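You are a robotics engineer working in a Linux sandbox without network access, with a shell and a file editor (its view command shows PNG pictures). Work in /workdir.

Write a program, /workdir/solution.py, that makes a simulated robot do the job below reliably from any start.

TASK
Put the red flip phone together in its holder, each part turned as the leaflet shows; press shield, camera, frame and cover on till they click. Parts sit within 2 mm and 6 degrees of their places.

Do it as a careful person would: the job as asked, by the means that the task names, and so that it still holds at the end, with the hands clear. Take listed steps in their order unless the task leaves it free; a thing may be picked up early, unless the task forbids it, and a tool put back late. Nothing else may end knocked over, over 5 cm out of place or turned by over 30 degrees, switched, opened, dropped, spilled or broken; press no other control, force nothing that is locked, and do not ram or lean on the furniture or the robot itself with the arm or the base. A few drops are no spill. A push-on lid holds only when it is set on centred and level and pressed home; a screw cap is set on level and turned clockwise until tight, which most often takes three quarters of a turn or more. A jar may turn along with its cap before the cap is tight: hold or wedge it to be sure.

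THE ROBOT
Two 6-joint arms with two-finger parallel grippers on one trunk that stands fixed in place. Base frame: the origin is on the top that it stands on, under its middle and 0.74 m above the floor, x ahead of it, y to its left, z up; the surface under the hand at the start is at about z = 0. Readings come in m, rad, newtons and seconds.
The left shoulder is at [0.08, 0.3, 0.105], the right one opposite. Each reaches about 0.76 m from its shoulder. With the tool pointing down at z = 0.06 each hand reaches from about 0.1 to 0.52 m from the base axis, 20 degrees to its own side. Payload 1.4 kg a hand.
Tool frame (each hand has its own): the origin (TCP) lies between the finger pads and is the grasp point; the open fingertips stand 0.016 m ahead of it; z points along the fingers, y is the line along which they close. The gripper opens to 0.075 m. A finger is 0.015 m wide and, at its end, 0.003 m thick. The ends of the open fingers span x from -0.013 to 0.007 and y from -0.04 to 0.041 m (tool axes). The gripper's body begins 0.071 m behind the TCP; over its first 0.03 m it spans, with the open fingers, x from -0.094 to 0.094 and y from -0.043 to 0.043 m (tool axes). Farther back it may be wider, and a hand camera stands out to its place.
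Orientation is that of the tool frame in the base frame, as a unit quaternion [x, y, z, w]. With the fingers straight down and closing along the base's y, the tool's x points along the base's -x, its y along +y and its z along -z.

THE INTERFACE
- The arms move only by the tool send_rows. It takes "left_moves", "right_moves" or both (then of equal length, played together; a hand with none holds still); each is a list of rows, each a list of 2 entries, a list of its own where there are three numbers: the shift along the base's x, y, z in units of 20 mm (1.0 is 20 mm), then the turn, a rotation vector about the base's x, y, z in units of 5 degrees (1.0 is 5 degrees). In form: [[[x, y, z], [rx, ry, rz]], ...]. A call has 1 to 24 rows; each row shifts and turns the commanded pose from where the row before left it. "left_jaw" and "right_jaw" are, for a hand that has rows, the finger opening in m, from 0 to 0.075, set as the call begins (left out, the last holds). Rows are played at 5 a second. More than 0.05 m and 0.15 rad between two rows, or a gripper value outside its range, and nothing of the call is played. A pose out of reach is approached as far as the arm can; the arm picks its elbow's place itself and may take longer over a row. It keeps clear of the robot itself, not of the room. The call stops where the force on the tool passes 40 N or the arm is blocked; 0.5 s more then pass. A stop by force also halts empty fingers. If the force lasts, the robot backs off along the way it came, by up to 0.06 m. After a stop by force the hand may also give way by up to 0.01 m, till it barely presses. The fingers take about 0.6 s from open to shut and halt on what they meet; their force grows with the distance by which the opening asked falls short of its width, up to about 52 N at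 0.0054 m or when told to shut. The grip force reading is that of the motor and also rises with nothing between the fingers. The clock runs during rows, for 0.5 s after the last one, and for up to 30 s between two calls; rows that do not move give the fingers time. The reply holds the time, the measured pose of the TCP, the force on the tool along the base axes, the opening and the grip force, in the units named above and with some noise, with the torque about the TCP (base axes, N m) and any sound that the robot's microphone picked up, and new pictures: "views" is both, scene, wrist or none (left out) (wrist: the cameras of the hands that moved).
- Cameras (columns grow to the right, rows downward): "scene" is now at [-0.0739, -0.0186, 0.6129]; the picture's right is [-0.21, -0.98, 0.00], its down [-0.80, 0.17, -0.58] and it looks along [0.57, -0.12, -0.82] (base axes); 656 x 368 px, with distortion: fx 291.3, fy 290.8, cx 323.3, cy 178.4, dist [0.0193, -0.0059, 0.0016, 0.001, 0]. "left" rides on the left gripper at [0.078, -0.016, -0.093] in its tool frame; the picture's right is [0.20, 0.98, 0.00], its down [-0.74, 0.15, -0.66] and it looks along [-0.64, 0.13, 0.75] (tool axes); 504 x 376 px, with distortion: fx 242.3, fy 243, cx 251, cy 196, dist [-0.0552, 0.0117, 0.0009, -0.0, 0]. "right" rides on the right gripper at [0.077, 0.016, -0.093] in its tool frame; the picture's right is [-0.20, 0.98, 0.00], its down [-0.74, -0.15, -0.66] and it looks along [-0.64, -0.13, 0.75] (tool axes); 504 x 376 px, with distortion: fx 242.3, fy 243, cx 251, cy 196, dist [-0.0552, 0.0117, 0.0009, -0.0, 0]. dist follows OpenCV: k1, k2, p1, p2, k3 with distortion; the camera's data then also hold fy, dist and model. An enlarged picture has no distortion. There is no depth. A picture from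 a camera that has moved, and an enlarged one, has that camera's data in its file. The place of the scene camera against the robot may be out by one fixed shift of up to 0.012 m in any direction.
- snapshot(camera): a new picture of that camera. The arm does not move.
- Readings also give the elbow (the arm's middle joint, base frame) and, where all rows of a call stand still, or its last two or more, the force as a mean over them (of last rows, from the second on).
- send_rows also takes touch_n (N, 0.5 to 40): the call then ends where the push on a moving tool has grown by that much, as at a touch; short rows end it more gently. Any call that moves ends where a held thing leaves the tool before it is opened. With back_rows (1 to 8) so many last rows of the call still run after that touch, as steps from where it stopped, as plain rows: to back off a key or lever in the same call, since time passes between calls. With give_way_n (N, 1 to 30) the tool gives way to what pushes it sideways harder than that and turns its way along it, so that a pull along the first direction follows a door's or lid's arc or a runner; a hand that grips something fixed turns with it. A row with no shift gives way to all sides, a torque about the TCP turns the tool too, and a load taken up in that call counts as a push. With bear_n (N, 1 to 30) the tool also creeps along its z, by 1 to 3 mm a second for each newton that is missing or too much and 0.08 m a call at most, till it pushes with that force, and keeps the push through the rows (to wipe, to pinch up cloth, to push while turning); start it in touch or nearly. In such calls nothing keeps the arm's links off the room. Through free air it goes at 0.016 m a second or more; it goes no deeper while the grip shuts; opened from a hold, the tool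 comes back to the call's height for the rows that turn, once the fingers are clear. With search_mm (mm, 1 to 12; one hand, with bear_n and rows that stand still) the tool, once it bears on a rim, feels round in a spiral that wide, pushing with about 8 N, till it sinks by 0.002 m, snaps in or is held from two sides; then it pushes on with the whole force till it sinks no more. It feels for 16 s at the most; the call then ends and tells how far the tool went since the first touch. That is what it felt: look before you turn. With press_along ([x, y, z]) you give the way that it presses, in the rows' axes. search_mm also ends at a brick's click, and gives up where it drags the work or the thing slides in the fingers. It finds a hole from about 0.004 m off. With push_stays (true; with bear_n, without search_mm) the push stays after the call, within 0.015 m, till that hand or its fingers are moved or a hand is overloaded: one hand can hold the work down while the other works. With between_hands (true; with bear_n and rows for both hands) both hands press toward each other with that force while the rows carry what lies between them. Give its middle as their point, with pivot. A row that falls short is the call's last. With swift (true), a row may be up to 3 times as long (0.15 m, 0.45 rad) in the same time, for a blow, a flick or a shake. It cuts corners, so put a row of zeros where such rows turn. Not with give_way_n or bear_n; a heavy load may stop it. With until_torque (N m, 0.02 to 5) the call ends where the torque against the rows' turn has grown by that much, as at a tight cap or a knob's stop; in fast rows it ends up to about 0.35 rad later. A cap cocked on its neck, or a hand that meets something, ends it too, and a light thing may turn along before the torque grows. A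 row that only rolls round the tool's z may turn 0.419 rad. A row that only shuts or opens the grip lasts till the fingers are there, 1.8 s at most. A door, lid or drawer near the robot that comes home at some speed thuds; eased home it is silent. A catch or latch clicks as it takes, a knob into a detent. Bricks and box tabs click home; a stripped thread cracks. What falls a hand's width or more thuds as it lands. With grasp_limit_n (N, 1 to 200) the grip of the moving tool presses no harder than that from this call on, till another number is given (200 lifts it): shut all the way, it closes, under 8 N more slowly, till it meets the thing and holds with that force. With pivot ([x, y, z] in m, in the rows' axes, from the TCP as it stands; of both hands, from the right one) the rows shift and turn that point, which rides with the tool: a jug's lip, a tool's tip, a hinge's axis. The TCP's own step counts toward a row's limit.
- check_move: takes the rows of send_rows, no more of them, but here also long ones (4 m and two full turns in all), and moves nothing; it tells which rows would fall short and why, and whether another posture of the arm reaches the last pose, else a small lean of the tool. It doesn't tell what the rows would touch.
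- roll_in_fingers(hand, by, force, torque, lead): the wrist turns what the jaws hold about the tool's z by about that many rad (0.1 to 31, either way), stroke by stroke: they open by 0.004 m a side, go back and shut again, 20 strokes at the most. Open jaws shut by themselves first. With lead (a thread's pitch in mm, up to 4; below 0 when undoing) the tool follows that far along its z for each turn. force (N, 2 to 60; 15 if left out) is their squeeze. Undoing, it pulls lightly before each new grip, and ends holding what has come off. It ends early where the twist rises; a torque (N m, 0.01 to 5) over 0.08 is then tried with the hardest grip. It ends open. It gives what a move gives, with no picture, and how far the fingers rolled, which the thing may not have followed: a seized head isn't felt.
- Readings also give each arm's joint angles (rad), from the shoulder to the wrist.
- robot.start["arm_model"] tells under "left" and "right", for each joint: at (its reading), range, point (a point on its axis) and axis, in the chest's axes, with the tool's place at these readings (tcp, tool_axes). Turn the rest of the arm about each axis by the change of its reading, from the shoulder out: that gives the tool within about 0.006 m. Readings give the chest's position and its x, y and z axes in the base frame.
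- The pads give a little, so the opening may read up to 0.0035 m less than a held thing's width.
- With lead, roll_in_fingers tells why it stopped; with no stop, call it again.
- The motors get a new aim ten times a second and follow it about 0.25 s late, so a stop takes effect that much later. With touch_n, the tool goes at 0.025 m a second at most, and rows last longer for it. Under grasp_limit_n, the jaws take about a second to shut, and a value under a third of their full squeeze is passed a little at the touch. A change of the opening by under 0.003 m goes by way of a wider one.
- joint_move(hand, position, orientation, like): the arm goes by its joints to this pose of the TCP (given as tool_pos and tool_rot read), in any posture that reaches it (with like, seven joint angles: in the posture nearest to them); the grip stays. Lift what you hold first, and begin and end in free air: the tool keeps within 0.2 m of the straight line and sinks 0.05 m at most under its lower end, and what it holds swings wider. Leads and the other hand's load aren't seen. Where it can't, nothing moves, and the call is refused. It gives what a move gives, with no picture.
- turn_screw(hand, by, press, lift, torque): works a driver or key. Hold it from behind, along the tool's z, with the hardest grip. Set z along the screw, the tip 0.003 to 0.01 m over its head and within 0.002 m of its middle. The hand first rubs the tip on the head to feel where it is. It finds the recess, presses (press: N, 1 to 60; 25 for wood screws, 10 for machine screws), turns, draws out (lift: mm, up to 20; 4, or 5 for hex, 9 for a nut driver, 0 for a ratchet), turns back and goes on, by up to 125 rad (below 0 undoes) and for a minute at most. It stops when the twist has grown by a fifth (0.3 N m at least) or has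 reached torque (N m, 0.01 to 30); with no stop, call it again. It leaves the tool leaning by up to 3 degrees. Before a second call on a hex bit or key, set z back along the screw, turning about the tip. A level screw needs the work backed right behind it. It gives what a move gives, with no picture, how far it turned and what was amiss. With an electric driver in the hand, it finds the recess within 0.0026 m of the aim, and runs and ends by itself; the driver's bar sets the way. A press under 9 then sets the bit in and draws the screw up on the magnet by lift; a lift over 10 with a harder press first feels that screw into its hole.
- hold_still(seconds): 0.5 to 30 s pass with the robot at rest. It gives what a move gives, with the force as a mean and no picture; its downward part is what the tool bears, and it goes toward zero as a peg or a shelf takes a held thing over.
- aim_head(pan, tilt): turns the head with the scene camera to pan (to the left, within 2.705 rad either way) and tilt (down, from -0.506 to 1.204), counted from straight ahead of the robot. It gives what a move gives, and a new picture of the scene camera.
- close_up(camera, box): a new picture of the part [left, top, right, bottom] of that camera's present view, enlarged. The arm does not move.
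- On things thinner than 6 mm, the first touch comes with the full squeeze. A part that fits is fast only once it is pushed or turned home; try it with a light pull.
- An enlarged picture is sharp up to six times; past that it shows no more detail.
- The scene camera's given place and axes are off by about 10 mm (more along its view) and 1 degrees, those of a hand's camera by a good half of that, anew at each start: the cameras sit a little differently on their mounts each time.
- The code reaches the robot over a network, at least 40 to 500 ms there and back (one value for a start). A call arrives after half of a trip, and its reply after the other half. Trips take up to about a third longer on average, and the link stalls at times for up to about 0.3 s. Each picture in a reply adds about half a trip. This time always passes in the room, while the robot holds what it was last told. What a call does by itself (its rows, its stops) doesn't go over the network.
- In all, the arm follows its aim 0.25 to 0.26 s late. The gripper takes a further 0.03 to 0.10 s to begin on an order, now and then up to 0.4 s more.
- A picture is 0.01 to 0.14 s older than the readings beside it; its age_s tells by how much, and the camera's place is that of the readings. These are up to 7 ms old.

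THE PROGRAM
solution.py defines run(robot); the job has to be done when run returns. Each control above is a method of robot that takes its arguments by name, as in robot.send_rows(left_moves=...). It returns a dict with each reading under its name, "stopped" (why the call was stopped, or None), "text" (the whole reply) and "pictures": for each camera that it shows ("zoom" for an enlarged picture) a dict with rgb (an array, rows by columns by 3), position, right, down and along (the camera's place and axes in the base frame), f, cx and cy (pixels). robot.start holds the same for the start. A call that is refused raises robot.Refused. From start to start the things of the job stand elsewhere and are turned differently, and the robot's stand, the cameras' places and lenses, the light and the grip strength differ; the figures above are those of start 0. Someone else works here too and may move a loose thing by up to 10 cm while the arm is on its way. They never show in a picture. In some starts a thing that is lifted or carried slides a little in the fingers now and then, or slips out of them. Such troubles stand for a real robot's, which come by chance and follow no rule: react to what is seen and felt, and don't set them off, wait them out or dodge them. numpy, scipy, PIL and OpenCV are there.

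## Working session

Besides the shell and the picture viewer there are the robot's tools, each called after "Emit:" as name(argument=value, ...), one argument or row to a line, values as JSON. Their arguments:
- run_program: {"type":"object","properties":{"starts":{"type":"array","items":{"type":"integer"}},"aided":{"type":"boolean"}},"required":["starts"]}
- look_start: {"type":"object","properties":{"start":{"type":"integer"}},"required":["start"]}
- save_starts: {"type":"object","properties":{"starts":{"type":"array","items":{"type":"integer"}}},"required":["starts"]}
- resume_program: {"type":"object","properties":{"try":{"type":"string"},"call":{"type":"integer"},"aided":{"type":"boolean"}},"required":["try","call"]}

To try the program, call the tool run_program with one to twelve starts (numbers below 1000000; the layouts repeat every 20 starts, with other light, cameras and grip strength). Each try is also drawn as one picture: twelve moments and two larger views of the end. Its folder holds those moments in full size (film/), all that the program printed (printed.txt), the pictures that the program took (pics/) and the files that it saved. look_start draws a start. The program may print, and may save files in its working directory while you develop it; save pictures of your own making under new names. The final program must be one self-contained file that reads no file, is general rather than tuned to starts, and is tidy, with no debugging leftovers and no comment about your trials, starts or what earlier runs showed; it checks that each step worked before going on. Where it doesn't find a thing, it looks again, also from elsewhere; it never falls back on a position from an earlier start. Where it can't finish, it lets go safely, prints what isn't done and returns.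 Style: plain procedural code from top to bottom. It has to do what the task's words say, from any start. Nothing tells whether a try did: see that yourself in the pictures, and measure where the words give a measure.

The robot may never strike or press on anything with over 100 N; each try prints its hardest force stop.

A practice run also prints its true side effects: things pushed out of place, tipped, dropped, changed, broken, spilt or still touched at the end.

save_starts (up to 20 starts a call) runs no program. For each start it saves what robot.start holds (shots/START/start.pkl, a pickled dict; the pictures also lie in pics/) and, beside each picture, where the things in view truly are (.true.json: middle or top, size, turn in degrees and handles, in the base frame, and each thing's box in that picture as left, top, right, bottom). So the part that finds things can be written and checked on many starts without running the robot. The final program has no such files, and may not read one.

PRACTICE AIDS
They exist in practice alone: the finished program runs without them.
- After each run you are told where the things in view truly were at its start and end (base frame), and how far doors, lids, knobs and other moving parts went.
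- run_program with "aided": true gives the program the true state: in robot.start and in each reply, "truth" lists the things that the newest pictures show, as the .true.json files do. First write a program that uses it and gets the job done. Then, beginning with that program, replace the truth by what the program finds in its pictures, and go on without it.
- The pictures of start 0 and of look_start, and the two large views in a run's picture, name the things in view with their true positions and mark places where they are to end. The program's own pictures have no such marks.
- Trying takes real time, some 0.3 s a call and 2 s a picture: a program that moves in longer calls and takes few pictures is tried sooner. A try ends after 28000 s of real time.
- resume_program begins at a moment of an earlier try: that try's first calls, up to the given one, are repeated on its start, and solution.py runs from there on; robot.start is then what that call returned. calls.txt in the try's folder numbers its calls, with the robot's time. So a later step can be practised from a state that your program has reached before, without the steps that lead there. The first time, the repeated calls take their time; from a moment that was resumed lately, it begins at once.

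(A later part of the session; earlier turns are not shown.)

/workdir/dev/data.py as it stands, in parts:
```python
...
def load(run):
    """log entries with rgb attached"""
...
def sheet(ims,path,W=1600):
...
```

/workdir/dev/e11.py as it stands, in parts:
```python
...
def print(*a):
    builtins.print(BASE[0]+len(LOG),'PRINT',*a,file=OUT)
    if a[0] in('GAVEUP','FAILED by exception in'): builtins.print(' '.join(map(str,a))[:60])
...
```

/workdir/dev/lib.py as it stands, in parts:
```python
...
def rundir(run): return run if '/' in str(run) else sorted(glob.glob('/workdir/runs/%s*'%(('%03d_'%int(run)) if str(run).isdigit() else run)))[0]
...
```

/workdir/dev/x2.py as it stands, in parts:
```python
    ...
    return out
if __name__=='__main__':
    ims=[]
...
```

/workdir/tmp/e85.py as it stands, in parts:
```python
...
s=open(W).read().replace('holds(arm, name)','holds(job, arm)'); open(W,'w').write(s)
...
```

Emit:
run_program(
  starts=[200,201,202,203,204,205,206,207,208,209,210,211],
)

```text
start 200: the program ran to its end; ended at 1479 s after 781 calls; force stops 0; side effects: none; picture: runs/043_start200/film.png
truly, at the start (base frame, m): flip phone housing middle [0.221, 0.077, 0.007], turned 175.0 degrees; key mat middle [0.397, 0.161, 0.015], turned -99.0 degrees; circuit board middle [0.41, 0.24, 0.015], turned -99.0 degrees; sim card middle [0.376, -0.192, 0.013], turned -89.0 degrees; ringer middle [0.377, -0.242, 0.015], turned -89.0 degrees; flat battery middle [0.378, -0.301, 0.016], turned -89.0 degrees; shield can middle [0.374, -0.099, 0.014], turned -89.0 degrees; camera module middle [0.375, -0.147, 0.016], turned -89.0 degrees; middle frame middle [0.123, -0.116, 0.005], turned 134.0 degrees; battery cover middle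 [0.423, 0.323, 0.015], turned -99.0 degrees; wide parts rest middle [0.41, 0.24, 0.007], turned -99.0 degrees; narrow parts rest middle [0.376, -0.203, 0.007], turned -89.0 degrees; case hood middle [0.41, 0.565, 0.04], turned -90.0 degrees; leaflet middle [0.621, 0.039, 0.133], turned -89.0 degrees; contact plate middle [0.35, 0.685, 0.007], turned -90.0 degrees
truly, at the end (base frame, m): flip phone housing middle [0.373, 0.029, 0.017], turned -90.0 degrees; key mat middle [0.356, 0.03, 0.02], turned -90.0 degrees; circuit board middle [0.37, 0.029, 0.024], turned -90.0 degrees; ringer middle [0.379, -0.22, 0.006], turned 93.0 degrees; camera module middle [0.41, 0.017, 0.026], turned -90.0 degrees; middle frame middle [0.371, 0.03, 0.026], turned -90.0 degrees; battery cover middle [0.371, 0.03, 0.03], turned -90.0 degrees; wide parts rest middle [0.41, 0.24, 0.007], turned -99.0 degrees; narrow parts rest middle [0.376, -0.204, 0.007], turned -89.0 degrees; case hood middle [0.41, 0.565, 0.04], turned -90.0 degrees; usb board middle [0.46, 0.675, 0.02], turned -90.0 degrees; board rest middle [0.46, 0.675, 0.007], turned -90.0 degrees
GAVEUP ringer the ringer is not to be found within reach

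start 201: the program ran to its end; ended at 1690 s after 1011 calls; force stops 0; side effects: none; picture: runs/043_start201/film.png
truly, at the start (base frame, m): flip phone housing middle [0.225, 0.014, 0.007], turned 30.0 degrees; key mat middle [0.322, 0.178, 0.015], turned -63.0 degrees; circuit board middle [0.285, 0.25, 0.015], turned -63.0 degrees; sim card middle [0.405, -0.15, 0.013], turned -101.0 degrees; ringer middle [0.395, -0.199, 0.015], turned -101.0 degrees; flat battery middle [0.385, -0.257, 0.016], turned -101.0 degrees; shield can middle [0.422, -0.059, 0.014], turned -101.0 degrees; camera module middle [0.413, -0.106, 0.016], turned -101.0 degrees; middle frame middle [0.175, -0.183, 0.005], turned 122.0 degrees; battery cover middle [0.246, 0.324, 0.015], turned -63.0 degrees; wide parts rest middle [0.285, 0.25, 0.007], turned -63.0 degrees; narrow parts rest middle [0.403, -0.161, 0.007], turned -101.0 degrees; case hood middle [0.41, 0.565, 0.04], turned -90.0 degrees; leaflet middle [0.616, -0.029, 0.133], turned -92.0 degrees; board rest middle [0.46, 0.675, 0.007], turned -90.0 degrees; contact plate middle [0.35, 0.685, 0.007], turned -90.0 degrees
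truly, at the end (base frame, m): flip phone housing middle [0.373, 0.029, 0.017], turned -90.0 degrees; key mat middle [0.356, 0.029, 0.02], turned -90.0 degrees; circuit board middle [0.37, 0.029, 0.024], turned -90.0 degrees; ringer middle [0.42, -0.028, 0.002], turned 98.0 degrees; camera module middle [0.402, -0.065, 0.01], turned 109.0 degrees; middle frame middle [0.371, 0.03, 0.026], turned -90.0 degrees; battery cover middle [0.371, 0.03, 0.03], turned -90.0 degrees; wide parts rest middle [0.285, 0.25, 0.007], turned -63.0 degrees; case hood middle [0.41, 0.565, 0.04], turned -90.0 degrees; narrow parts rest middle [0.403, -0.16, 0.007], turned -101.0 degrees; usb board middle [0.46, 0.675, 0.02], turned -90.0 degrees; board rest middle [0.46, 0.675, 0.007], turned -90.0 degrees
GAVEUP camera the camera is not to be found within reach
GAVEUP ringer the ringer is not to be found within reach

start 202: the program ran to its end; ended at 1301 s after 848 calls; force stops 0; side effects: none; picture: runs/043_start202/film.png
truly, at the start (base frame, m): flip phone housing middle [0.188, -0.167, 0.007], turned 79.0 degrees; key mat middle [0.232, 0.091, 0.015], turned -118.0 degrees; circuit board middle [0.27, 0.161, 0.015], turned -118.0 degrees; sim card middle [0.365, -0.264, 0.013], turned -90.0 degrees; ringer middle [0.365, -0.314, 0.015], turned -90.0 degrees; flat battery middle [0.365, -0.373, 0.016], turned -90.0 degrees; shield can middle [0.365, -0.171, 0.014], turned -90.0 degrees; camera module middle [0.365, -0.219, 0.016], turned -90.0 degrees; middle frame middle [0.236, -0.424, 0.005], turned 66.0 degrees; battery cover middle [0.309, 0.235, 0.015], turned -118.0 degrees; narrow parts rest middle [0.365, -0.275, 0.007], turned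 -90.0 degrees; case hood middle [0.31, 0.465, 0.04], turned -90.0 degrees; wide parts rest middle [0.27, 0.161, 0.007], turned -118.0 degrees; usb board middle [0.36, 0.575, 0.02], turned -90.0 degrees; board rest middle [0.36, 0.575, 0.007], turned -90.0 degrees; leaflet middle [0.518, -0.004, 0.133], turned -88.0 degrees
truly, at the end (base frame, m): flip phone housing middle [0.273, -0.071, 0.017], turned -90.0 degrees; circuit board middle [0.271, -0.071, 0.024], turned -90.0 degrees; camera module middle [0.32, -0.151, 0.003], turned 125.0 degrees; middle frame middle [0.271, -0.07, 0.026], turned -90.0 degrees; battery cover middle [0.271, -0.07, 0.03], turned -90.0 degrees; case hood middle [0.31, 0.465, 0.04], turned -90.0 degrees; narrow parts rest middle [0.366, -0.276, 0.007], turned -91.0 degrees; wide parts rest middle [0.27, 0.161, 0.007], turned -118.0 degrees; usb board middle [0.36, 0.575, 0.02], turned -90.0 degrees; board rest middle [0.36, 0.575, 0.007], turned -90.0 degrees; leaflet middle [0.518, -0.004, 0.133], turned -88.0 degrees; leaflet middle [0.529, 0.71, 0.133], turned -90.0 degrees
GAVEUP camera the camera is not to be found within reach

start 203: the program ran to its end; ended at 1244 s after 870 calls; force stops 0; side effects: none; picture: runs/043_start203/film.png
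truly, at the start (base frame, m): flip phone housing middle [0.189, -0.069, 0.007], turned 79.0 degrees; key mat middle [0.383, 0.133, 0.015], turned -104.0 degrees; circuit board middle [0.402, 0.211, 0.015], turned -104.0 degrees; sim card middle [0.465, -0.214, 0.013], turned -90.0 degrees; ringer middle [0.465, -0.264, 0.015], turned -90.0 degrees; flat battery middle [0.465, -0.323, 0.016], turned -90.0 degrees; shield can middle [0.465, -0.121, 0.014], turned -90.0 degrees; camera module middle [0.465, -0.169, 0.016], turned -90.0 degrees; middle frame middle [0.335, -0.169, 0.005], turned -67.0 degrees; battery cover middle [0.422, 0.293, 0.015], turned -104.0 degrees; wide parts rest middle [0.402, 0.211, 0.007], turned -104.0 degrees; narrow parts rest middle [0.465, -0.225, 0.007], turned -90.0 degrees; case hood middle [0.41, 0.515, 0.04], turned -90.0 degrees; leaflet middle [0.624, -0.023, 0.133], turned -91.0 degrees; contact plate middle [0.35, 0.635, 0.007], turned -90.0 degrees
truly, at the end (base frame, m): flip phone housing middle [0.373, -0.021, 0.017], turned -90.0 degrees; key mat middle [0.357, -0.021, 0.02], turned -90.0 degrees; circuit board middle [0.371, -0.021, 0.024], turned -90.0 degrees; camera module middle [0.411, -0.034, 0.026], turned -91.0 degrees; middle frame middle [0.371, -0.02, 0.026], turned -90.0 degrees; battery cover middle [0.371, -0.02, 0.03], turned -90.0 degrees; case hood middle [0.41, 0.515, 0.04], turned -90.0 degrees; wide parts rest middle [0.402, 0.211, 0.007], turned -104.0 degrees; narrow parts rest middle [0.464, -0.225, 0.007], turned -90.0 degrees; contact plate middle [0.35, 0.635, 0.007], turned -90.0 degrees; usb board middle [0.46, 0.625, 0.02], turned -90.0 degrees; board rest middle [0.46, 0.625,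 0.007], turned -90.0 degrees

start 204: the program ran to its end; ended at 1304 s after 868 calls; force stops 0; side effects: none; picture: runs/043_start204/film.png
truly, at the start (base frame, m): flip phone housing middle [0.223, -0.001, 0.007], turned 9.0 degrees; key mat middle [0.401, 0.201, 0.015], turned -72.0 degrees; circuit board middle [0.376, 0.277, 0.015], turned -72.0 degrees; sim card middle [0.436, -0.149, 0.013], turned -106.0 degrees; ringer middle [0.422, -0.197, 0.015], turned -106.0 degrees; flat battery middle [0.406, -0.254, 0.016], turned -106.0 degrees; shield can middle [0.462, -0.06, 0.014], turned -106.0 degrees; camera module middle [0.448, -0.106, 0.016], turned -106.0 degrees; middle frame middle [0.246, -0.309, 0.005], turned 22.0 degrees; battery cover middle [0.35, 0.357, 0.015], turned -72.0 degrees; wide parts rest middle [0.376, 0.277, 0.007], turned -72.0 degrees; narrow parts rest middle [0.433, -0.16, 0.007], turned -106.0 degrees; case hood middle [0.41, 0.565, 0.04], turned -90.0 degrees; leaflet middle [0.616, 0.0, 0.133], turned -92.0 degrees; board rest middle [0.46, 0.675, 0.007], turned -90.0 degrees; contact plate middle [0.35, 0.685, 0.007], turned -90.0 degrees
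truly, at the end (base frame, m): flip phone housing middle [0.373, 0.03, 0.017], turned -90.0 degrees; key mat middle [0.357, 0.029, 0.02], turned -89.0 degrees; circuit board middle [0.37, 0.029, 0.024], turned -90.0 degrees; ringer middle [0.449, -0.131, 0.006], turned -117.0 degrees; shield can middle [0.456, -0.083, 0.005], turned 89.0 degrees; camera module middle [0.41, 0.016, 0.026], turned -90.0 degrees; middle frame middle [0.371, 0.03, 0.026], turned -90.0 degrees; battery cover middle [0.371, 0.03, 0.03], turned -90.0 degrees; wide parts rest middle [0.376, 0.277, 0.007], turned -72.0 degrees; case hood middle [0.41, 0.565, 0.04], turned -90.0 degrees; narrow parts rest middle [0.434, -0.159, 0.007], turned -106.0 degrees; usb board middle [0.46, 0.675, 0.02], turned -90.0 degrees; board rest middle [0.46, 0.675, 0.007], turned -90.0 degrees
GAVEUP shield the shield is not to be found within reach
GAVEUP ringer the ringer is not to be found within reach

start 205: the program ran to its end; ended at 1292 s after 849 calls; force stops 0; side effects: none; picture: runs/043_start205/film.png
truly, at the start (base frame, m): flip phone housing middle [0.201, 0.073, 0.007], turned -92.0 degrees; key mat middle [0.359, 0.13, 0.015], turned -94.0 degrees; circuit board middle [0.364, 0.21, 0.015], turned -94.0 degrees; sim card middle [0.402, -0.22, 0.013], turned -89.0 degrees; ringer middle [0.402, -0.27, 0.015], turned -89.0 degrees; flat battery middle [0.403, -0.329, 0.016], turned -89.0 degrees; shield can middle [0.401, -0.127, 0.014], turned -89.0 degrees; camera module middle [0.401, -0.175, 0.016], turned -89.0 degrees; middle frame middle [0.273, -0.26, 0.005], turned 89.0 degrees; battery cover middle [0.37, 0.294, 0.015], turned -94.0 degrees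; narrow parts rest middle [0.402, -0.231, 0.007], turned -89.0 degrees; wide parts rest middle [0.364, 0.21, 0.007], turned -94.0 degrees; case hood middle [0.36, 0.515, 0.04], turned -90.0 degrees; leaflet middle [0.568, 0.001, 0.133], turned -89.0 degrees; usb board middle [0.41, 0.625, 0.02], turned -90.0 degrees; board rest middle [0.41, 0.625, 0.007], turned -90.0 degrees
truly, at the end (base frame, m): flip phone housing middle [0.322, -0.021, 0.017], turned -90.0 degrees; key mat middle [0.305, -0.02, 0.02], turned -90.0 degrees; circuit board middle [0.32, -0.02, 0.024], turned -91.0 degrees; ringer middle [0.355, -0.012, 0.028], turned -90.0 degrees; flat battery middle [0.299, -0.02, 0.027], turned -91.0 degrees; middle frame middle [0.32, -0.02, 0.026], turned -90.0 degrees; battery cover middle [0.345, 0.024, 0.017], turned -95.0 degrees; case hood middle [0.36, 0.515, 0.04], turned -90.0 degrees; wide parts rest middle [0.364, 0.21, 0.007], turned -94.0 degrees; narrow parts rest middle [0.402, -0.232, 0.007], turned -89.0 degrees; usb board middle [0.41, 0.625, 0.02], turned -90.0 degrees; board rest middle [0.41, 0.625, 0.007], turned -90.0 degrees
GAVEUP cover the fingers do not get round the cover

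start 206: the program ran to its end; ended at 1625 s after 973 calls; force stops 0; side effects: none; picture: runs/043_start206/film.png
truly, at the start (base frame, m): flip phone housing middle [0.146, 0.069, 0.007], turned 121.0 degrees; key mat middle [0.349, 0.199, 0.015], turned -82.0 degrees; circuit board middle [0.338, 0.278, 0.015], turned -82.0 degrees; sim card middle [0.383, -0.115, 0.013], turned -85.0 degrees; ringer middle [0.388, -0.164, 0.015], turned -85.0 degrees; flat battery middle [0.393, -0.223, 0.016], turned -85.0 degrees; shield can middle [0.374, -0.022, 0.014], turned -85.0 degrees; camera module middle [0.379, -0.07, 0.016], turned -85.0 degrees; middle frame middle [0.276, -0.074, 0.005], turned 176.0 degrees; battery cover middle [0.326, 0.361, 0.015], turned -82.0 degrees; wide parts rest middle [0.338, 0.278, 0.007], turned -82.0 degrees; narrow parts rest middle [0.384, -0.125, 0.007], turned -85.0 degrees; leaflet middle [0.569, 0.059, 0.133], turned -92.0 degrees; case hood middle [0.36, 0.615, 0.04], turned -90.0 degrees; usb board middle [0.41, 0.725, 0.02], turned -90.0 degrees; board rest middle [0.41, 0.725, 0.007], turned -90.0 degrees
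truly, at the end (base frame, m): flip phone housing middle [0.343, 0.076, 0.021], turned -81.0 degrees; key mat middle [0.327, 0.073, 0.023], turned -81.0 degrees; circuit board middle [0.333, 0.139, 0.008], turned -87.0 degrees; sim card middle [0.429, -0.111, 0.0], turned -70.0 degrees; ringer middle [0.408, -0.12, 0.006], turned -72.0 degrees; flat battery middle [0.32, 0.073, 0.027], turned -80.0 degrees; shield can middle [0.374, -0.022, 0.014], turned -85.0 degrees; camera module middle [0.379, -0.07, 0.016], turned -85.0 degrees; middle frame middle [0.34, 0.076, 0.03], turned -80.0 degrees; battery cover middle [0.349, 0.314, 0.011], turned -83.0 degrees; wide parts rest middle [0.337, 0.278, 0.007], turned -82.0 degrees; case hood middle [0.36, 0.615, 0.04], turned -90.0 degrees; narrow parts rest middle [0.384, -0.125, 0.007], turned -85.0 degrees; leaflet middle [0.569, 0.059, 0.133], turned -92.0 degrees
GAVEUP board the board is not to be found within reach
GAVEUP ringer the ringer is not to be found within reach
GAVEUP battery the battery could not be fitted
GAVEUP cover the fingers do not get round the cover

start 207: the program ran to its end; ended at 1427 s after 892 calls; force stops 0; side effects: none; picture: runs/043_start207/film.png
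truly, at the start (base frame, m): flip phone housing middle [0.229, 0.044, 0.007], turned 37.0 degrees; key mat middle [0.314, 0.19, 0.015], turned -87.0 degrees; circuit board middle [0.31, 0.27, 0.015], turned -87.0 degrees; sim card middle [0.447, -0.221, 0.013], turned -98.0 degrees; ringer middle [0.44, -0.27, 0.015], turned -98.0 degrees; flat battery middle [0.432, -0.329, 0.016], turned -98.0 degrees; shield can middle [0.46, -0.129, 0.014], turned -98.0 degrees; camera module middle [0.453, -0.176, 0.016], turned -98.0 degrees; middle frame middle [0.307, -0.21, 0.005], turned -107.0 degrees; battery cover middle [0.305, 0.354, 0.015], turned -87.0 degrees; narrow parts rest middle [0.446, -0.232, 0.007], turned -98.0 degrees; wide parts rest middle [0.31, 0.27, 0.007], turned -87.0 degrees; case hood middle [0.41, 0.565, 0.04], turned -90.0 degrees; leaflet middle [0.626, 0.081, 0.133], turned -91.0 degrees; contact plate middle [0.35, 0.685, 0.007], turned -90.0 degrees
truly, at the end (base frame, m): flip phone housing middle [0.373, 0.029, 0.017], turned -90.0 degrees; key mat middle [0.356, 0.029, 0.02], turned -90.0 degrees; circuit board middle [0.371, 0.029, 0.024], turned -90.0 degrees; sim card middle [0.328, -0.031, 0.0], turned -151.0 degrees; camera module middle [0.411, 0.016, 0.026], turned 0.0 degrees; middle frame middle [0.371, 0.03, 0.026], turned -90.0 degrees; battery cover middle [0.371, 0.03, 0.03], turned -90.0 degrees; wide parts rest middle [0.31, 0.27, 0.007], turned -87.0 degrees; narrow parts rest middle [0.446, -0.232, 0.007], turned -98.0 degrees; case hood middle [0.41, 0.565, 0.04], turned -90.0 degrees; usb board middle [0.46, 0.675, 0.02], turned -90.0 degrees; board rest middle [0.46, 0.675, 0.007], turned -90.0 degrees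; leaflet middle [0.63, 0.081, 0.133], turned -90.0 degrees
GAVEUP sim the sim is not to be found within reach

start 208: the program ran to its end; ended at 1932 s after 1052 calls; force stops 0; side effects: none; picture: runs/043_start208/film.png
truly, at the start (base frame, m): flip phone housing middle [0.224, -0.007, 0.007], turned -28.0 degrees; key mat middle [0.226, 0.202, 0.015], turned -123.0 degrees; circuit board middle [0.269, 0.269, 0.015], turned -123.0 degrees; sim card middle [0.409, -0.127, 0.013], turned -110.0 degrees; ringer middle [0.392, -0.173, 0.015], turned -110.0 degrees; flat battery middle [0.372, -0.229, 0.016], turned -110.0 degrees; shield can middle [0.441, -0.039, 0.014], turned -110.0 degrees; camera module middle [0.424, -0.084, 0.016], turned -110.0 degrees; middle frame middle [0.258, -0.23, 0.005], turned 63.0 degrees; battery cover middle [0.315, 0.34, 0.015], turned -123.0 degrees; wide parts rest middle [0.269, 0.269, 0.007], turned -123.0 degrees; narrow parts rest middle [0.405, -0.137, 0.007], turned -110.0 degrees; leaflet middle [0.615, 0.11, 0.133], turned -89.0 degrees; case hood middle [0.41, 0.615, 0.04], turned -90.0 degrees; usb board middle [0.46, 0.725, 0.02], turned -90.0 degrees
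truly, at the end (base frame, m): flip phone housing middle [0.373, 0.079, 0.017], turned -90.0 degrees; key mat middle [0.331, 0.127, 0.011], turned -95.0 degrees; circuit board middle [0.37, 0.079, 0.024], turned -90.0 degrees; ringer middle [0.436, -0.047, 0.012], turned -88.0 degrees; camera module middle [0.452, 0.028, 0.003], turned -86.0 degrees; middle frame middle [0.371, 0.08, 0.026], turned -90.0 degrees; battery cover middle [0.371, 0.08, 0.03], turned -90.0 degrees; wide parts rest middle [0.27, 0.27, 0.007], turned -123.0 degrees; narrow parts rest middle [0.405, -0.137, 0.007], turned -110.0 degrees; case hood middle [0.41, 0.615, 0.04], turned -90.0 degrees; leaflet middle [0.615, 0.11, 0.133], turned -89.0 degrees; board rest middle [0.46, 0.725, 0.007], turned -90.0 degrees
GAVEUP key mat the key mat is not to be found within reach
GAVEUP camera the camera is not to be found within reach
GAVEUP ringer the ringer is not to be found within reach

start 209: the program ran to its end; ended at 1307 s after 763 calls; force stops 0; side effects: none; picture: runs/043_start209/film.png
truly, at the start (base frame, m): flip phone housing middle [0.228, -0.077, 0.007], turned -72.0 degrees; key mat middle [0.368, 0.145, 0.015], turned -64.0 degrees; circuit board middle [0.332, 0.217, 0.015], turned -64.0 degrees; sim card middle [0.434, -0.24, 0.013], turned -100.0 degrees; ringer middle [0.425, -0.289, 0.015], turned -100.0 degrees; flat battery middle [0.414, -0.347, 0.016], turned -100.0 degrees; shield can middle [0.451, -0.148, 0.014], turned -100.0 degrees; camera module middle [0.442, -0.195, 0.016], turned -100.0 degrees; middle frame middle [0.249, -0.214, 0.005], turned -104.0 degrees; battery cover middle [0.295, 0.292, 0.015], turned -64.0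 degrees; narrow parts rest middle [0.432, -0.25, 0.007], turned -100.0 degrees; wide parts rest middle [0.332, 0.217, 0.007], turned -64.0 degrees; case hood middle [0.41, 0.515, 0.04], turned -90.0 degrees; leaflet middle [0.617, -0.047, 0.133], turned -90.0 degrees; contact plate middle [0.35, 0.635, 0.007], turned -90.0 degrees
truly, at the end (base frame, m): flip phone housing middle [0.373, -0.021, 0.017], turned -90.0 degrees; key mat middle [0.357, -0.02, 0.02], turned -90.0 degrees; circuit board middle [0.354, 0.184, 0.006], turned -66.0 degrees; sim card middle [0.434, -0.24, 0.013], turned -100.0 degrees; shield can middle [0.451, -0.148, 0.014], turned -100.0 degrees; camera module middle [0.442, -0.195, 0.016], turned -100.0 degrees; middle frame middle [0.371, -0.021, 0.026], turned -90.0 degrees; battery cover middle [0.371, -0.021, 0.03], turned -91.0 degrees; wide parts rest middle [0.331, 0.217, 0.007], turned -64.0 degrees; case hood middle [0.41, 0.515, 0.04], turned -90.0 degrees; narrow parts rest middle [0.432, -0.25, 0.007], turned -100.0 degrees; contact plate middle [0.35, 0.635, 0.007], turned -90.0 degrees; usb board middle [0.46, 0.625, 0.02], turned -90.0 degrees; board rest middle [0.46, 0.625, 0.007], turned -90.0 degrees
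GAVEUP board the fingers do not get round the board

start 210: the program ran to its end; ended at 1519 s after 962 calls; force stops 2, the hardest at 60 N; side effects: none; picture: runs/043_start210/film.png
truly, at the start (base frame, m): flip phone housing middle [0.192, -0.162, 0.007], turned 34.0 degrees; key mat middle [0.298, 0.168, 0.015], turned -63.0 degrees; circuit board middle [0.262, 0.239, 0.015], turned -63.0 degrees; sim card middle [0.362, -0.153, 0.013], turned -83.0 degrees; ringer middle [0.369, -0.202, 0.015], turned -83.0 degrees; flat battery middle [0.376, -0.261, 0.016], turned -83.0 degrees; shield can middle [0.351, -0.061, 0.014], turned -83.0 degrees; middle frame middle [0.393, -0.355, 0.005], turned 112.0 degrees; battery cover middle [0.223, 0.314, 0.015], turned -63.0 degrees; narrow parts rest middle [0.364, -0.164, 0.007], turned -83.0 degrees; wide parts rest middle [0.262, 0.239, 0.007], turned -63.0 degrees; case hood middle [0.31, 0.565, 0.04], turned -90.0 degrees; leaflet middle [0.529, 0.03, 0.133], turned -90.0 degrees; usb board middle [0.36, 0.675, 0.02], turned -90.0 degrees; board rest middle [0.36, 0.675, 0.007], turned -90.0 degrees; contact plate middle [0.25, 0.685, 0.007], turned -90.0 degrees
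truly, at the end (base frame, m): flip phone housing middle [0.273, 0.03, 0.017], turned -90.0 degrees; key mat middle [0.257, 0.03, 0.02], turned -90.0 degrees; circuit board middle [0.271, 0.03, 0.024], turned -90.0 degrees; shield can middle [0.356, -0.084, 0.005], turned 97.0 degrees; camera module middle [0.307, -0.024, 0.006], turned -14.0 degrees; middle frame middle [0.27, 0.03, 0.026], turned -90.0 degrees; battery cover middle [0.27, 0.03, 0.03], turned -90.0 degrees; wide parts rest middle [0.262, 0.239, 0.007], turned -63.0 degrees; case hood middle [0.31, 0.565, 0.04], turned -90.0 degrees; narrow parts rest middle [0.364, -0.164, 0.007], turned -83.0 degrees; leaflet middle [0.524, 0.057, 0.133], turned -98.0 degrees
GAVEUP shield the shield is not to be found within reach
GAVEUP camera the camera is not to be found within reach

start 211: the program ran to its end; ended at 1704 s after 867 calls; force stops 0; side effects: none; picture: runs/043_start211/film.png
truly, at the start (base frame, m): flip phone housing middle [0.283, -0.091, 0.007], turned -14.0 degrees; key mat middle [0.315, 0.161, 0.015], turned -68.0 degrees; circuit board middle [0.285, 0.235, 0.015], turned -68.0 degrees; sim card middle [0.454, -0.181, 0.013], turned -83.0 degrees; ringer middle [0.46, -0.231, 0.015], turned -83.0 degrees; flat battery middle [0.467, -0.289, 0.016], turned -83.0 degrees; shield can middle [0.443, -0.089, 0.014], turned -83.0 degrees; camera module middle [0.449, -0.136, 0.016], turned -83.0 degrees; middle frame middle [0.294, -0.299, 0.005], turned 68.0 degrees; battery cover middle [0.253, 0.313, 0.015], turned -68.0 degrees; narrow parts rest middle [0.456, -0.192, 0.007], turned -83.0 degrees; wide parts rest middle [0.285, 0.235, 0.007],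 turned -68.0 degrees; case hood middle [0.41, 0.565, 0.04], turned -90.0 degrees; leaflet middle [0.629, 0.03, 0.133], turned -90.0 degrees; contact plate middle [0.35, 0.685, 0.007], turned -90.0 degrees
truly, at the end (base frame, m): flip phone housing middle [0.373, 0.029, 0.017], turned -90.0 degrees; key mat middle [0.356, 0.029, 0.02], turned -90.0 degrees; circuit board middle [0.37, 0.029, 0.024], turned -90.0 degrees; camera module middle [0.41, 0.016, 0.026], turned -90.0 degrees; middle frame middle [0.37, 0.03, 0.026], turned -90.0 degrees; battery cover middle [0.37, 0.03, 0.03], turned -90.0 degrees; wide parts rest middle [0.285, 0.235, 0.007], turned -68.0 degrees; case hood middle [0.41, 0.565, 0.04], turned -90.0 degrees; narrow parts rest middle [0.456, -0.192, 0.007], turned -83.0 degrees; contact plate middle [0.35, 0.685, 0.007], turned -90.0 degrees; usb board middle [0.46, 0.675, 0.02], turned -90.0 degrees; board rest middle [0.46, 0.675, 0.007], turned -90.0 degrees
```

```bash
cd /workdir/dev && cat > x18.py <<'EOF'
import sys,glob,re
for d in sorted(glob.glob('/workdir/runs/%s_*'%sys.argv[1])):
    o=[];cur=None
    for l in open(d+'/out.txt'):
        w=l.split()+['','','']
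        if w[1]=='DROP': cur=dict(n=int(w[0]),f=float(w[2]),s='')
        if cur:
            if w[1]=='alone': cur['s']+='a'
            if w[1]=='grasp': cur['s']+='G'
            if w[1]=='nudge': cur['s']+='N'
            if w[1]=='put': cur['s']+='D'
            if 'GAVEUP' in l: cur['s']+='!!'
            if '== done' in l: o.append('%s@%d(%.1f)%s'%(w[3][:3],cur['n'],cur['f'],re.sub('a{4,}',lambda m:'a%d'%len(m[0]),cur['s']))); cur=None
    print(d.split('start')[-1],' '.join(o))
EOF
python3 x18.py 043; cat x3.py; cat data.py | head -40
```

```text
200 hou@64(0.0)aG key@111(0.1)aG boa@162(0.0)aG shi@213(0.9)N cam@265(0.0)aG sim@366(0.7)aaG fra@492(0.3)aG rin@565(0.0)a4!! bat@658(0.9)aG cov@719(0.3)aG
201 key@100(0.9)aG boa@170(0.2)aGaGaG shi@265(0.3)aGaGDaG cam@368(0.0)a4!! sim@458(0.7)aGDaG fra@583(0.0)aG rin@659(0.8)a12!! bat@779(0.1)aGaGDaG cov@875(0.0)aGN
202 hou@100(1.0)aG key@150(0.4)aG boa@208(1.0) shi@235(0.6)aaG cam@302(0.6)a8!! sim@410(0.0)aG fra@515(0.0)aG rin@585(0.5)aGaGDaG bat@725(0.5)aG
203 key@115(0.5)aG boa@170(0.8)aGaGaG shi@325(0.0)aG cam@401(0.5)aG sim@474(0.1)aGaGDaG rin@674(0.0)aG bat@745(0.0)aG cov@798(0.0)aG
204 key@106(0.5)aG boa@163(0.7)aG shi@222(0.0)a5!! cam@318(0.4)aG sim@394(0.0)aGN fra@546(1.0)N rin@631(0.4)a8!! bat@730(0.0)aG cov@786(0.3)aG
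205 hou@64(0.4)aG key@111(0.0)aG boa@162(0.0)aGNN shi@246(0.2)aGDaG cam@345(0.3)aG rin@562(0.6)aGaGDaG bat@672(0.6)aGaGDaG cov@762(0.8)aGaGaGa6G!!
206 key@101(0.1)aGDaG boa@182(0.9)a10!! fra@303(0.0)aG rin@385(0.2)a6!! bat@478(0.4)aGDaGNNNNaGNNNNaG!! cov@908(0.2)aGaGaGaG!!
207 key@115(0.0)aG shi@228(1.0)N cam@270(1.0)aaGaGDaG sim@427(1.0)a20!! rin@665(0.0)aG bat@742(0.1)aGDaG cov@828(0.0)aG
208 key@95(0.8)a10!! boa@206(0.9)aaG shi@290(0.0)aG cam@440(0.8)a10!! sim@568(0.0)aGNN fra@717(0.9)aG rin@799(0.5)a22!! bat@937(1.0)N cov@986(0.2)aG
209 key@100(0.2)aGaGaGDaG boa@221(0.2)aGaGaGaGaG!! fra@325(0.0)aG rin@390(0.0)aG bat@472(1.0)aGNNNNaGN cov@662(0.4)aGaGaG
210 key@118(0.5)aGaGDaG shi@274(0.0)a5!! cam@369(0.8)a13!! sim@580(0.1)aGN rin@755(1.0)NN bat@827(0.0)aG cov@885(0.5)aGaG
211 key@97(1.0)NNN boa@177(0.7)aGaG shi@266(0.5)aGaGDaG cam@394(0.1)aG bat@761(1.0) cov@786(0.5)aG
from lib import *
# x3.py run first last step size
run=rundir(sys.argv[1]); a,b,s,w=map(int,sys.argv[2:6])
fs=[f for f in sorted(glob.glob(run+'/pics/*zoom.png'),key=lambda f:int(os.path.basename(f).split('_')[0])) if a<=int(os.path.basename(f).split('_')[0])<=b][::s]
ims=[]
for f in fs:
    im=cv2.imread(f)[:,:,::-1]; k=w/max(im.shape[:2]); im=cv2.resize(im,None,fx=k,fy=k,interpolation=cv2.INTER_AREA); cv2.putText(im,os.path.basename(f).split('_')[0],(3,12),0,0.45,(255,255,0)); ims.append(im)
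sheet(ims,'/workdir/tmp/a.png',1400)
import numpy as np, cv2, pickle, json, glob, os
def load(run):
    """log entries with rgb attached"""
    run=glob.glob('/workdir/runs/%03d_*'%run)[0] if isinstance(run,int) else run
    L=pickle.load(open(run+'/log.pkl','rb'))
    fs={}
    for f in sorted(glob.glob(run+'/pics/*.png'),key=lambda f:int(os.path.basename(f).split('_')[0])):
        n,c=os.path.basename(f)[:-4].split('_')
        if int(n)>0: fs.setdefault(c,[]).append(f)
    for d in L:
        for c,p in d['pictures'].items():
            p['file']=fs[c].pop(0); p['rgb']=cv2.imread(p['file'])[:,:,::-1].copy()
    return L
def views(L):
    V={}
    for d in L:
        for c,p in d['pictures'].items():
            V.setdefault(d['tag'],[]).append(p)
    return V
def mosaic(ps,f=None):
    ps=[p for p in ps if 'dist' not in p]
    f=f or max(p['f'] for p in ps)
    B=np.array([[(0-p['cx'])/p['f'],(0-p['cy'])/p['f'],(p['rgb'].shape[1]-1-p['cx'])/p['f'],(p['rgb'].shape[0]-1-p['cy'])/p['f']] for p in ps])*f
    x0,y0=B[:,:2].min(0); x1,y1=B[:,2:].max(0)
    M=np.zeros((int(y1-y0),int(x1-x0),3),np.uint8)
    for p in ps:
        s=f/p['f']; A=np.array([[s,0,-s*p['cx']-x0],[0,s,-s*p['cy']-y0]])
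        cv2.warpAffine(p['rgb'],A,M.shape[1::-1],M,cv2.INTER_CUBIC,cv2.BORDER_TRANSPARENT)
    return dict(ps[0],rgb=M,f=f,cx=-x0,cy=-y0)
def sheet(ims,path,W=1600):
    rows=[];cur=[];w=0
    for i in ims:
        if cur and w+i.shape[1]>W: rows.append(cur);cur=[];w=0
        cur.append(i);w+=i.shape[1]
    rows.append(cur)
    W=max(sum(i.shape[1] for i in r) for r in rows)
    out=[]
    for r in rows:
        M=np.zeros((max(i.shape[0] for i in r),W,3),np.uint8);x=0
        for i in r: M[:i.shape[0],x:x+i.shape[1]]=i;x+=i.shape[1]
```

```bash
cd /workdir/dev && cat > x19.py <<'EOF'
from lib import *
# x19.py run size start:call ...   pictures at calls
def picfile(run,call):
    L=pickle.load(open(run+'/log.pkl','rb'))
    fs=sorted(glob.glob(run+'/pics/*zoom.png'),key=lambda f:int(os.path.basename(f).split('_')[0]))
    while 'zoom' not in L[call-1]['pictures']: call-=1
    return fs[L[call-1]['pictures']['zoom']['n']]
if __name__=='__main__':
  ims=[]; w=int(sys.argv[2])
  for a in sys.argv[3:]:
    s,c=a.split(':'); run=rundir(sys.argv[1]+'_start'+s)
    if c.endswith('+'): c=[int(l.split()[0]) for l in open(run+'/out.txt') if l.split()[1:2]==['alone'] and int(l.split()[0])>int(c.rstrip('+'))][c.count('+')-1]
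    im=cv2.imread(picfile(run,int(c)))[:,:,::-1]; k=w/max(im.shape[:2]); im=cv2.resize(im,None,fx=k,fy=k,interpolation=cv2.INTER_AREA); cv2.putText(im,'%s:%s'%(s,c),(3,12),0,0.45,(255,255,0)); ims.append(im)
  sheet(ims,'/workdir/tmp/a.png',1600)
EOF
python3 x19.py 043 400 200:565+ 201:659+ 204:631+ 206:385+ 208:799+ 201:368+ 202:302+ 208:440+ 210:369+ 204:222+ 210:274+ 207:427+
```

```text
(no output)
```

View /workdir/tmp/a.png

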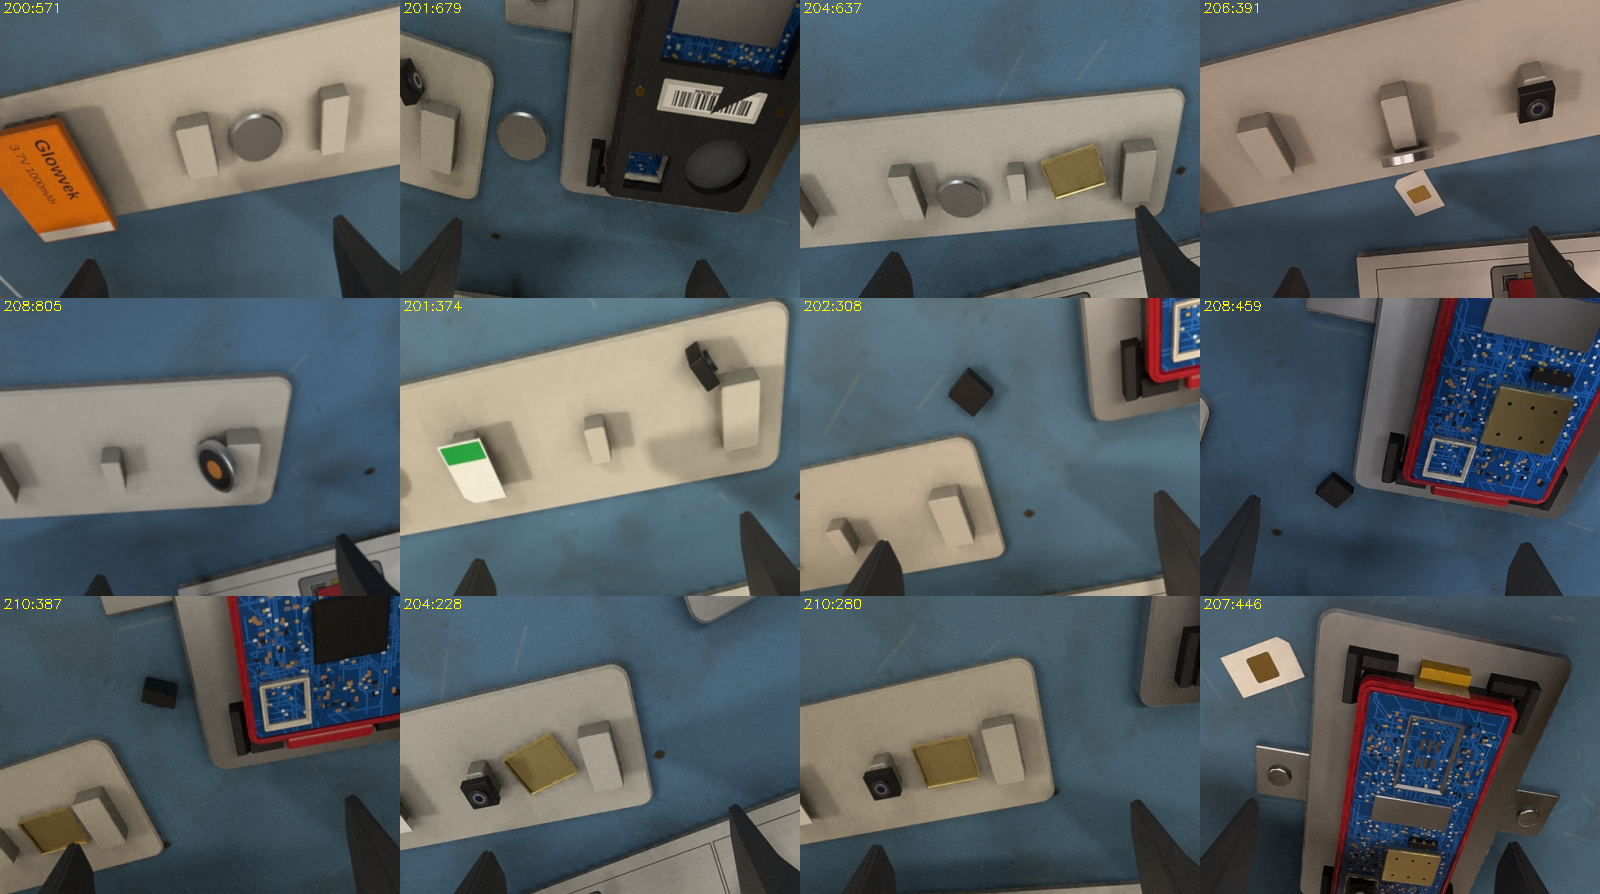

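```bash
cd /workdir/dev && python3 x19.py 043 400 205:762+ 205:762+++ 205:762++++ 206:182+ 206:478+ 206:908+ 206:908+++ 208:95+ 209:221+ 209:221+++ 209:662+ 201:170+
```

```text
(no output)
```

View /workdir/tmp/a.png

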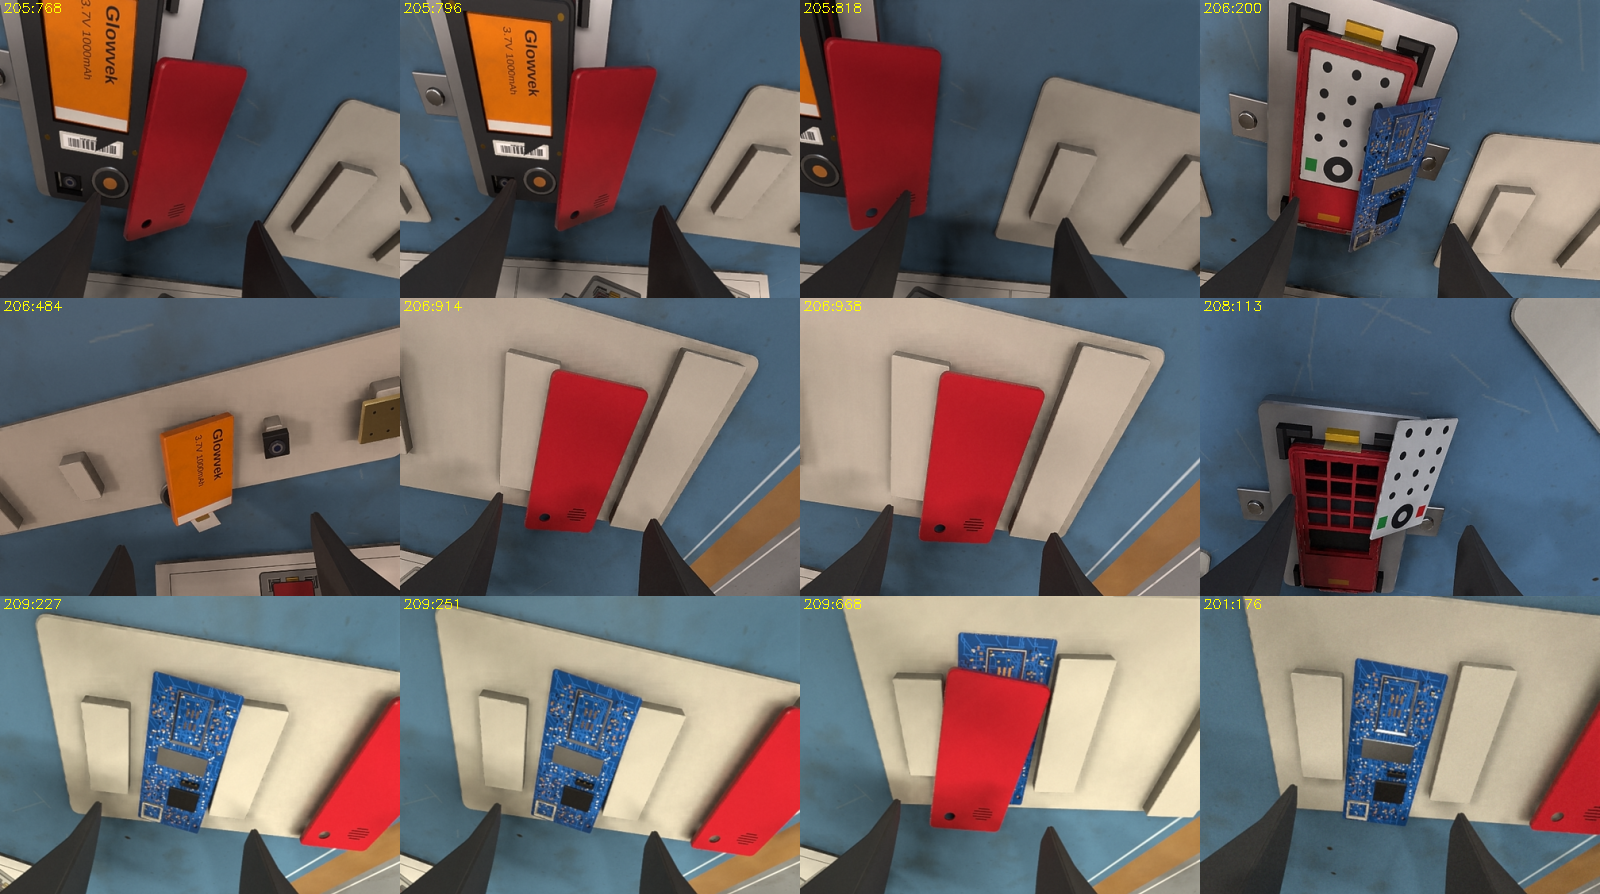

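```bash
cd /workdir/dev && cat > seg.sh <<'EOF'
#!/bin/sh
# seg.sh run from to [exclude-regex]
awk -v a=$2 -v b=$3 '$1>=a && $1<=b' /workdir/runs/$1/out.txt | grep -v -E "${4:-zzz}" | sed -E 's/([0-9]\.[0-9])[0-9]/\1/g' | cut -c1-90
EOF
sh seg.sh 043_start205 762 860 ' rest |lead' ; echo; sh seg.sh 043_start206 182 250 ' rest ' | head -14; echo; sh seg.sh 043_start208 95 160 ' rest ' | head -14
```

```text
762 DROP 0.8 [349.1 24.4 62.1 | -0.9 -0.2 -4.7]
764 PRINT cover: dropped
768 alone 0.6 [347.3 21.2 7.9 | -27.4 3.6 -7.2]
769 closer 0.8 [344.4 20.3 19.7 | -33.2 4.5 -6.8]
769 grasp left 0.0 [-4.0 0.0 -1.2 | 0.0 -6.3 0.0]
770 pick 12.0 [-5.0 -5.3 -23.8 | -33.4 3.2 -2.1] Fz2 s0.8
772 pick 12.0 [3.9 -1.4 1.5 | -4.2 -2.4 -1.2] Fz0 s1.0
774 pick 12.0 [0.5 -0.1 -0.4 | -0.1 -0.4 -0.3] Fz2 s0.9
774 pick -0.3 [0.5 -0.1 -12.7 | -0.1 -0.4 -0.3] Fz2 s0.9
776 pick -0.3 [0.4 -1.2 -7.5 | 1.1 -1.5 -0.9] Fz15 s0.9
776 PRINT cover: the fingers do not get round the cover
782 alone 0.7 [344.8 19.5 20.4 | -33.7 4.4 -7.0]
783 closer 0.8 [345.5 18.2 19.8 | -33.7 4.3 -7.0]
783 grasp left 2.0 [-43.6 0.0 -1.2 | 0.0 -6.1 0.0]
784 pick 12.0 [-40.3 2.6 -24.1 | -33.6 5.6 3.3] Fz-1 s0.8
786 pick 12.0 [1.8 0.0 -1.1 | -4.0 -2.2 -0.4] Fz2 s1.0
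788 pick 12.0 [2.3 -0.1 0.2 | 0.1 -1.1 -0.2] Fz1 s1.0
788 pick -0.3 [2.3 -0.1 -12.0 | 0.1 -1.1 -0.2] Fz1 s1.0
790 pick -0.3 [-0.4 -1.1 -8.5 | 1.7 -2.8 0.1] Fz14 s0.8
790 PRINT cover: the fingers do not get round the cover
796 alone 0.8 [344.9 19.5 20.0 | -33.3 4.2 -7.0]
797 closer 0.8 [344.9 18.1 20.2 | -33.8 4.6 -6.9]
797 grasp left 4.0 [29.7 0.0 -1.2 | 0.0 -6.4 0.0]
798 pick 12.0 [33.1 -5.9 -26.5 | -33.5 5.6 3.2] Fz-1 s0.8
800 pick 12.0 [4.4 2.8 0.0 | -3.9 -2.2 -0.3] Fz3 s1.0
802 pick 12.0 [0.9 2.0 0.3 | -0.0 -0.9 -0.4] Fz2 s1.0
802 pick -0.3 [0.9 2.0 -11.9 | -0.0 -0.9 -0.4] Fz2 s1.0
804 pick -0.3 [0.8 1.3 -7.4 | 1.0 -1.6 -0.6] Fz10 s1.0
804 PRINT cover: the fingers do not get round the cover
818 alone 0.5 [349.7 120.0 22.8 | 0.6 2.3 -6.7]
819 closer 0.5 [347.9 119.4 27.7 | 1.7 5.3 -6.3]
821 alone 0.4 [388.8 118.6 -24.0 | -0.1 0.4 -7.0]
822 closer 0.4 [388.4 119.0 -23.5 | 0.1 0.9 -7.0]
824 alone 0.5 [360.8 237.7 20.4 | 0.4 1.1 -6.9]
825 closer 0.5 [360.8 238.3 20.1 | 0.1 0.9 -6.9]
827 alone 0.4 [362.7 278.6 25.8 | 0.4 0.4 -7.0]
828 closer 0.4 [362.6 278.7 25.9 | 0.6 0.5 -6.7]
830 alone 0.3 [361.7 287.9 25.5 | 0.6 0.7 -7.1]
832 alone 0.6 [349.6 22.3 7.8 | -27.1 3.2 -7.2]
833 closer 0.7 [347.7 21.7 14.2 | -30.5 3.4 -7.3]
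833 grasp left 6.0 [-23.8 0.0 -1.2 | 0.0 -5.3 0.0]
834 pick 12.0 [-21.5 2.4 -31.4 | -29.3 3.9 -1.1] Fz-0 s0.7
836 pick 12.0 [-0.7 -3.4 6.4 | -7.1 -0.9 -1.0] Fz2 s0.9
838 pick 12.0 [0.6 -0.6 -0.2 | -0.1 -0.8 -0.6] Fz3 s1.0
838 pick -0.3 [0.6 -0.6 -12.5 | -0.1 -0.8 -0.6] Fz3 s1.0
840 pick -0.3 [-0.5 -1.5 -7.7 | 0.9 -2.8 -0.4] Fz15 s0.9
840 PRINT GAVEUP cover the fingers do not get round the cover
849 == done cover wall 1875 cpu 147 sim 1291.2
849 PRINT The phone is put together.

182 DROP 0.8 [336.7 106.4 64.5 | -0.8 -0.2 4.1]
184 PRINT board: dropped
192 result 0.3 [-0.8 -0.7 1.0 | 1.6 -1.6 0.7] 1.3
198 result 0.3 [-0.8 -0.6 1.2 | 1.7 -1.7 0.6] 1.2
200 alone 0.3 [332.3 82.1 15.6 | 3.4 -3.8 4.1]
208 lead 0.4 [522.1 -69.4 6.0 | 0.0 0.0 -6.0]
208 lead 0.3 [322.2 76.1 6.0 | -0.0 -0.0 -178.5]
210 alone 0.2 [337.6 143.7 -3.2 | 8.7 7.8 11.2]
212 alone 0.1 [373.7 201.2 13.2 | -1.0 -2.0 10.5]
214 alone 0.3 [339.5 316.2 9.9 | 8.7 1.5 11.3]
216 alone 0.3 [332.4 80.5 14.3 | 0.7 -4.3 3.2]
225 lead 0.4 [521.2 -69.3 6.0 | 0.0 0.0 -6.0]
225 lead 0.3 [322.2 76.1 6.0 | -0.0 -0.0 -178.5]
234 lead 0.4 [521.2 -69.3 6.0 | 0.0 0.0 -6.0]

95 DROP 0.8 [337.5 100.7 58.0 | -0.9 0.1 -11.3]
97 PRINT key mat: dropped
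105 result 0.3 [2.5 -3.5 -0.8 | 0.8 -0.1 0.2] 3.6
111 result 0.3 [2.6 -3.5 -0.9 | 1.1 -0.1 0.3] 3.7
113 alone 0.3 [335.6 104.6 25.5 | -10.2 1.3 -8.2]
121 lead 0.3 [316.0 110.9 6.0 | 0.0 0.0 176.5]
121 lead 0.2 [303.3 279.9 6.0 | 0.0 0.0 -31.5]
123 alone 0.3 [350.7 103.9 -12.3 | -0.4 -5.6 -10.3]
125 alone 0.2 [262.3 209.7 19.7 | 4.8 1.0 -34.7]
127 alone 0.3 [222.4 191.7 10.0 | 1.6 2.6 -37.3]
129 alone 0.3 [334.1 103.4 25.8 | -9.5 1.8 -8.6]
138 lead 0.3 [316.0 110.9 6.0 | 0.0 0.0 176.5]
138 lead 0.2 [397.2 -152.2 6.0 | 0.0 0.0 68.5]
147 lead 0.3 [316.0 110.9 6.0 | 0.0 0.0 176.5]
```

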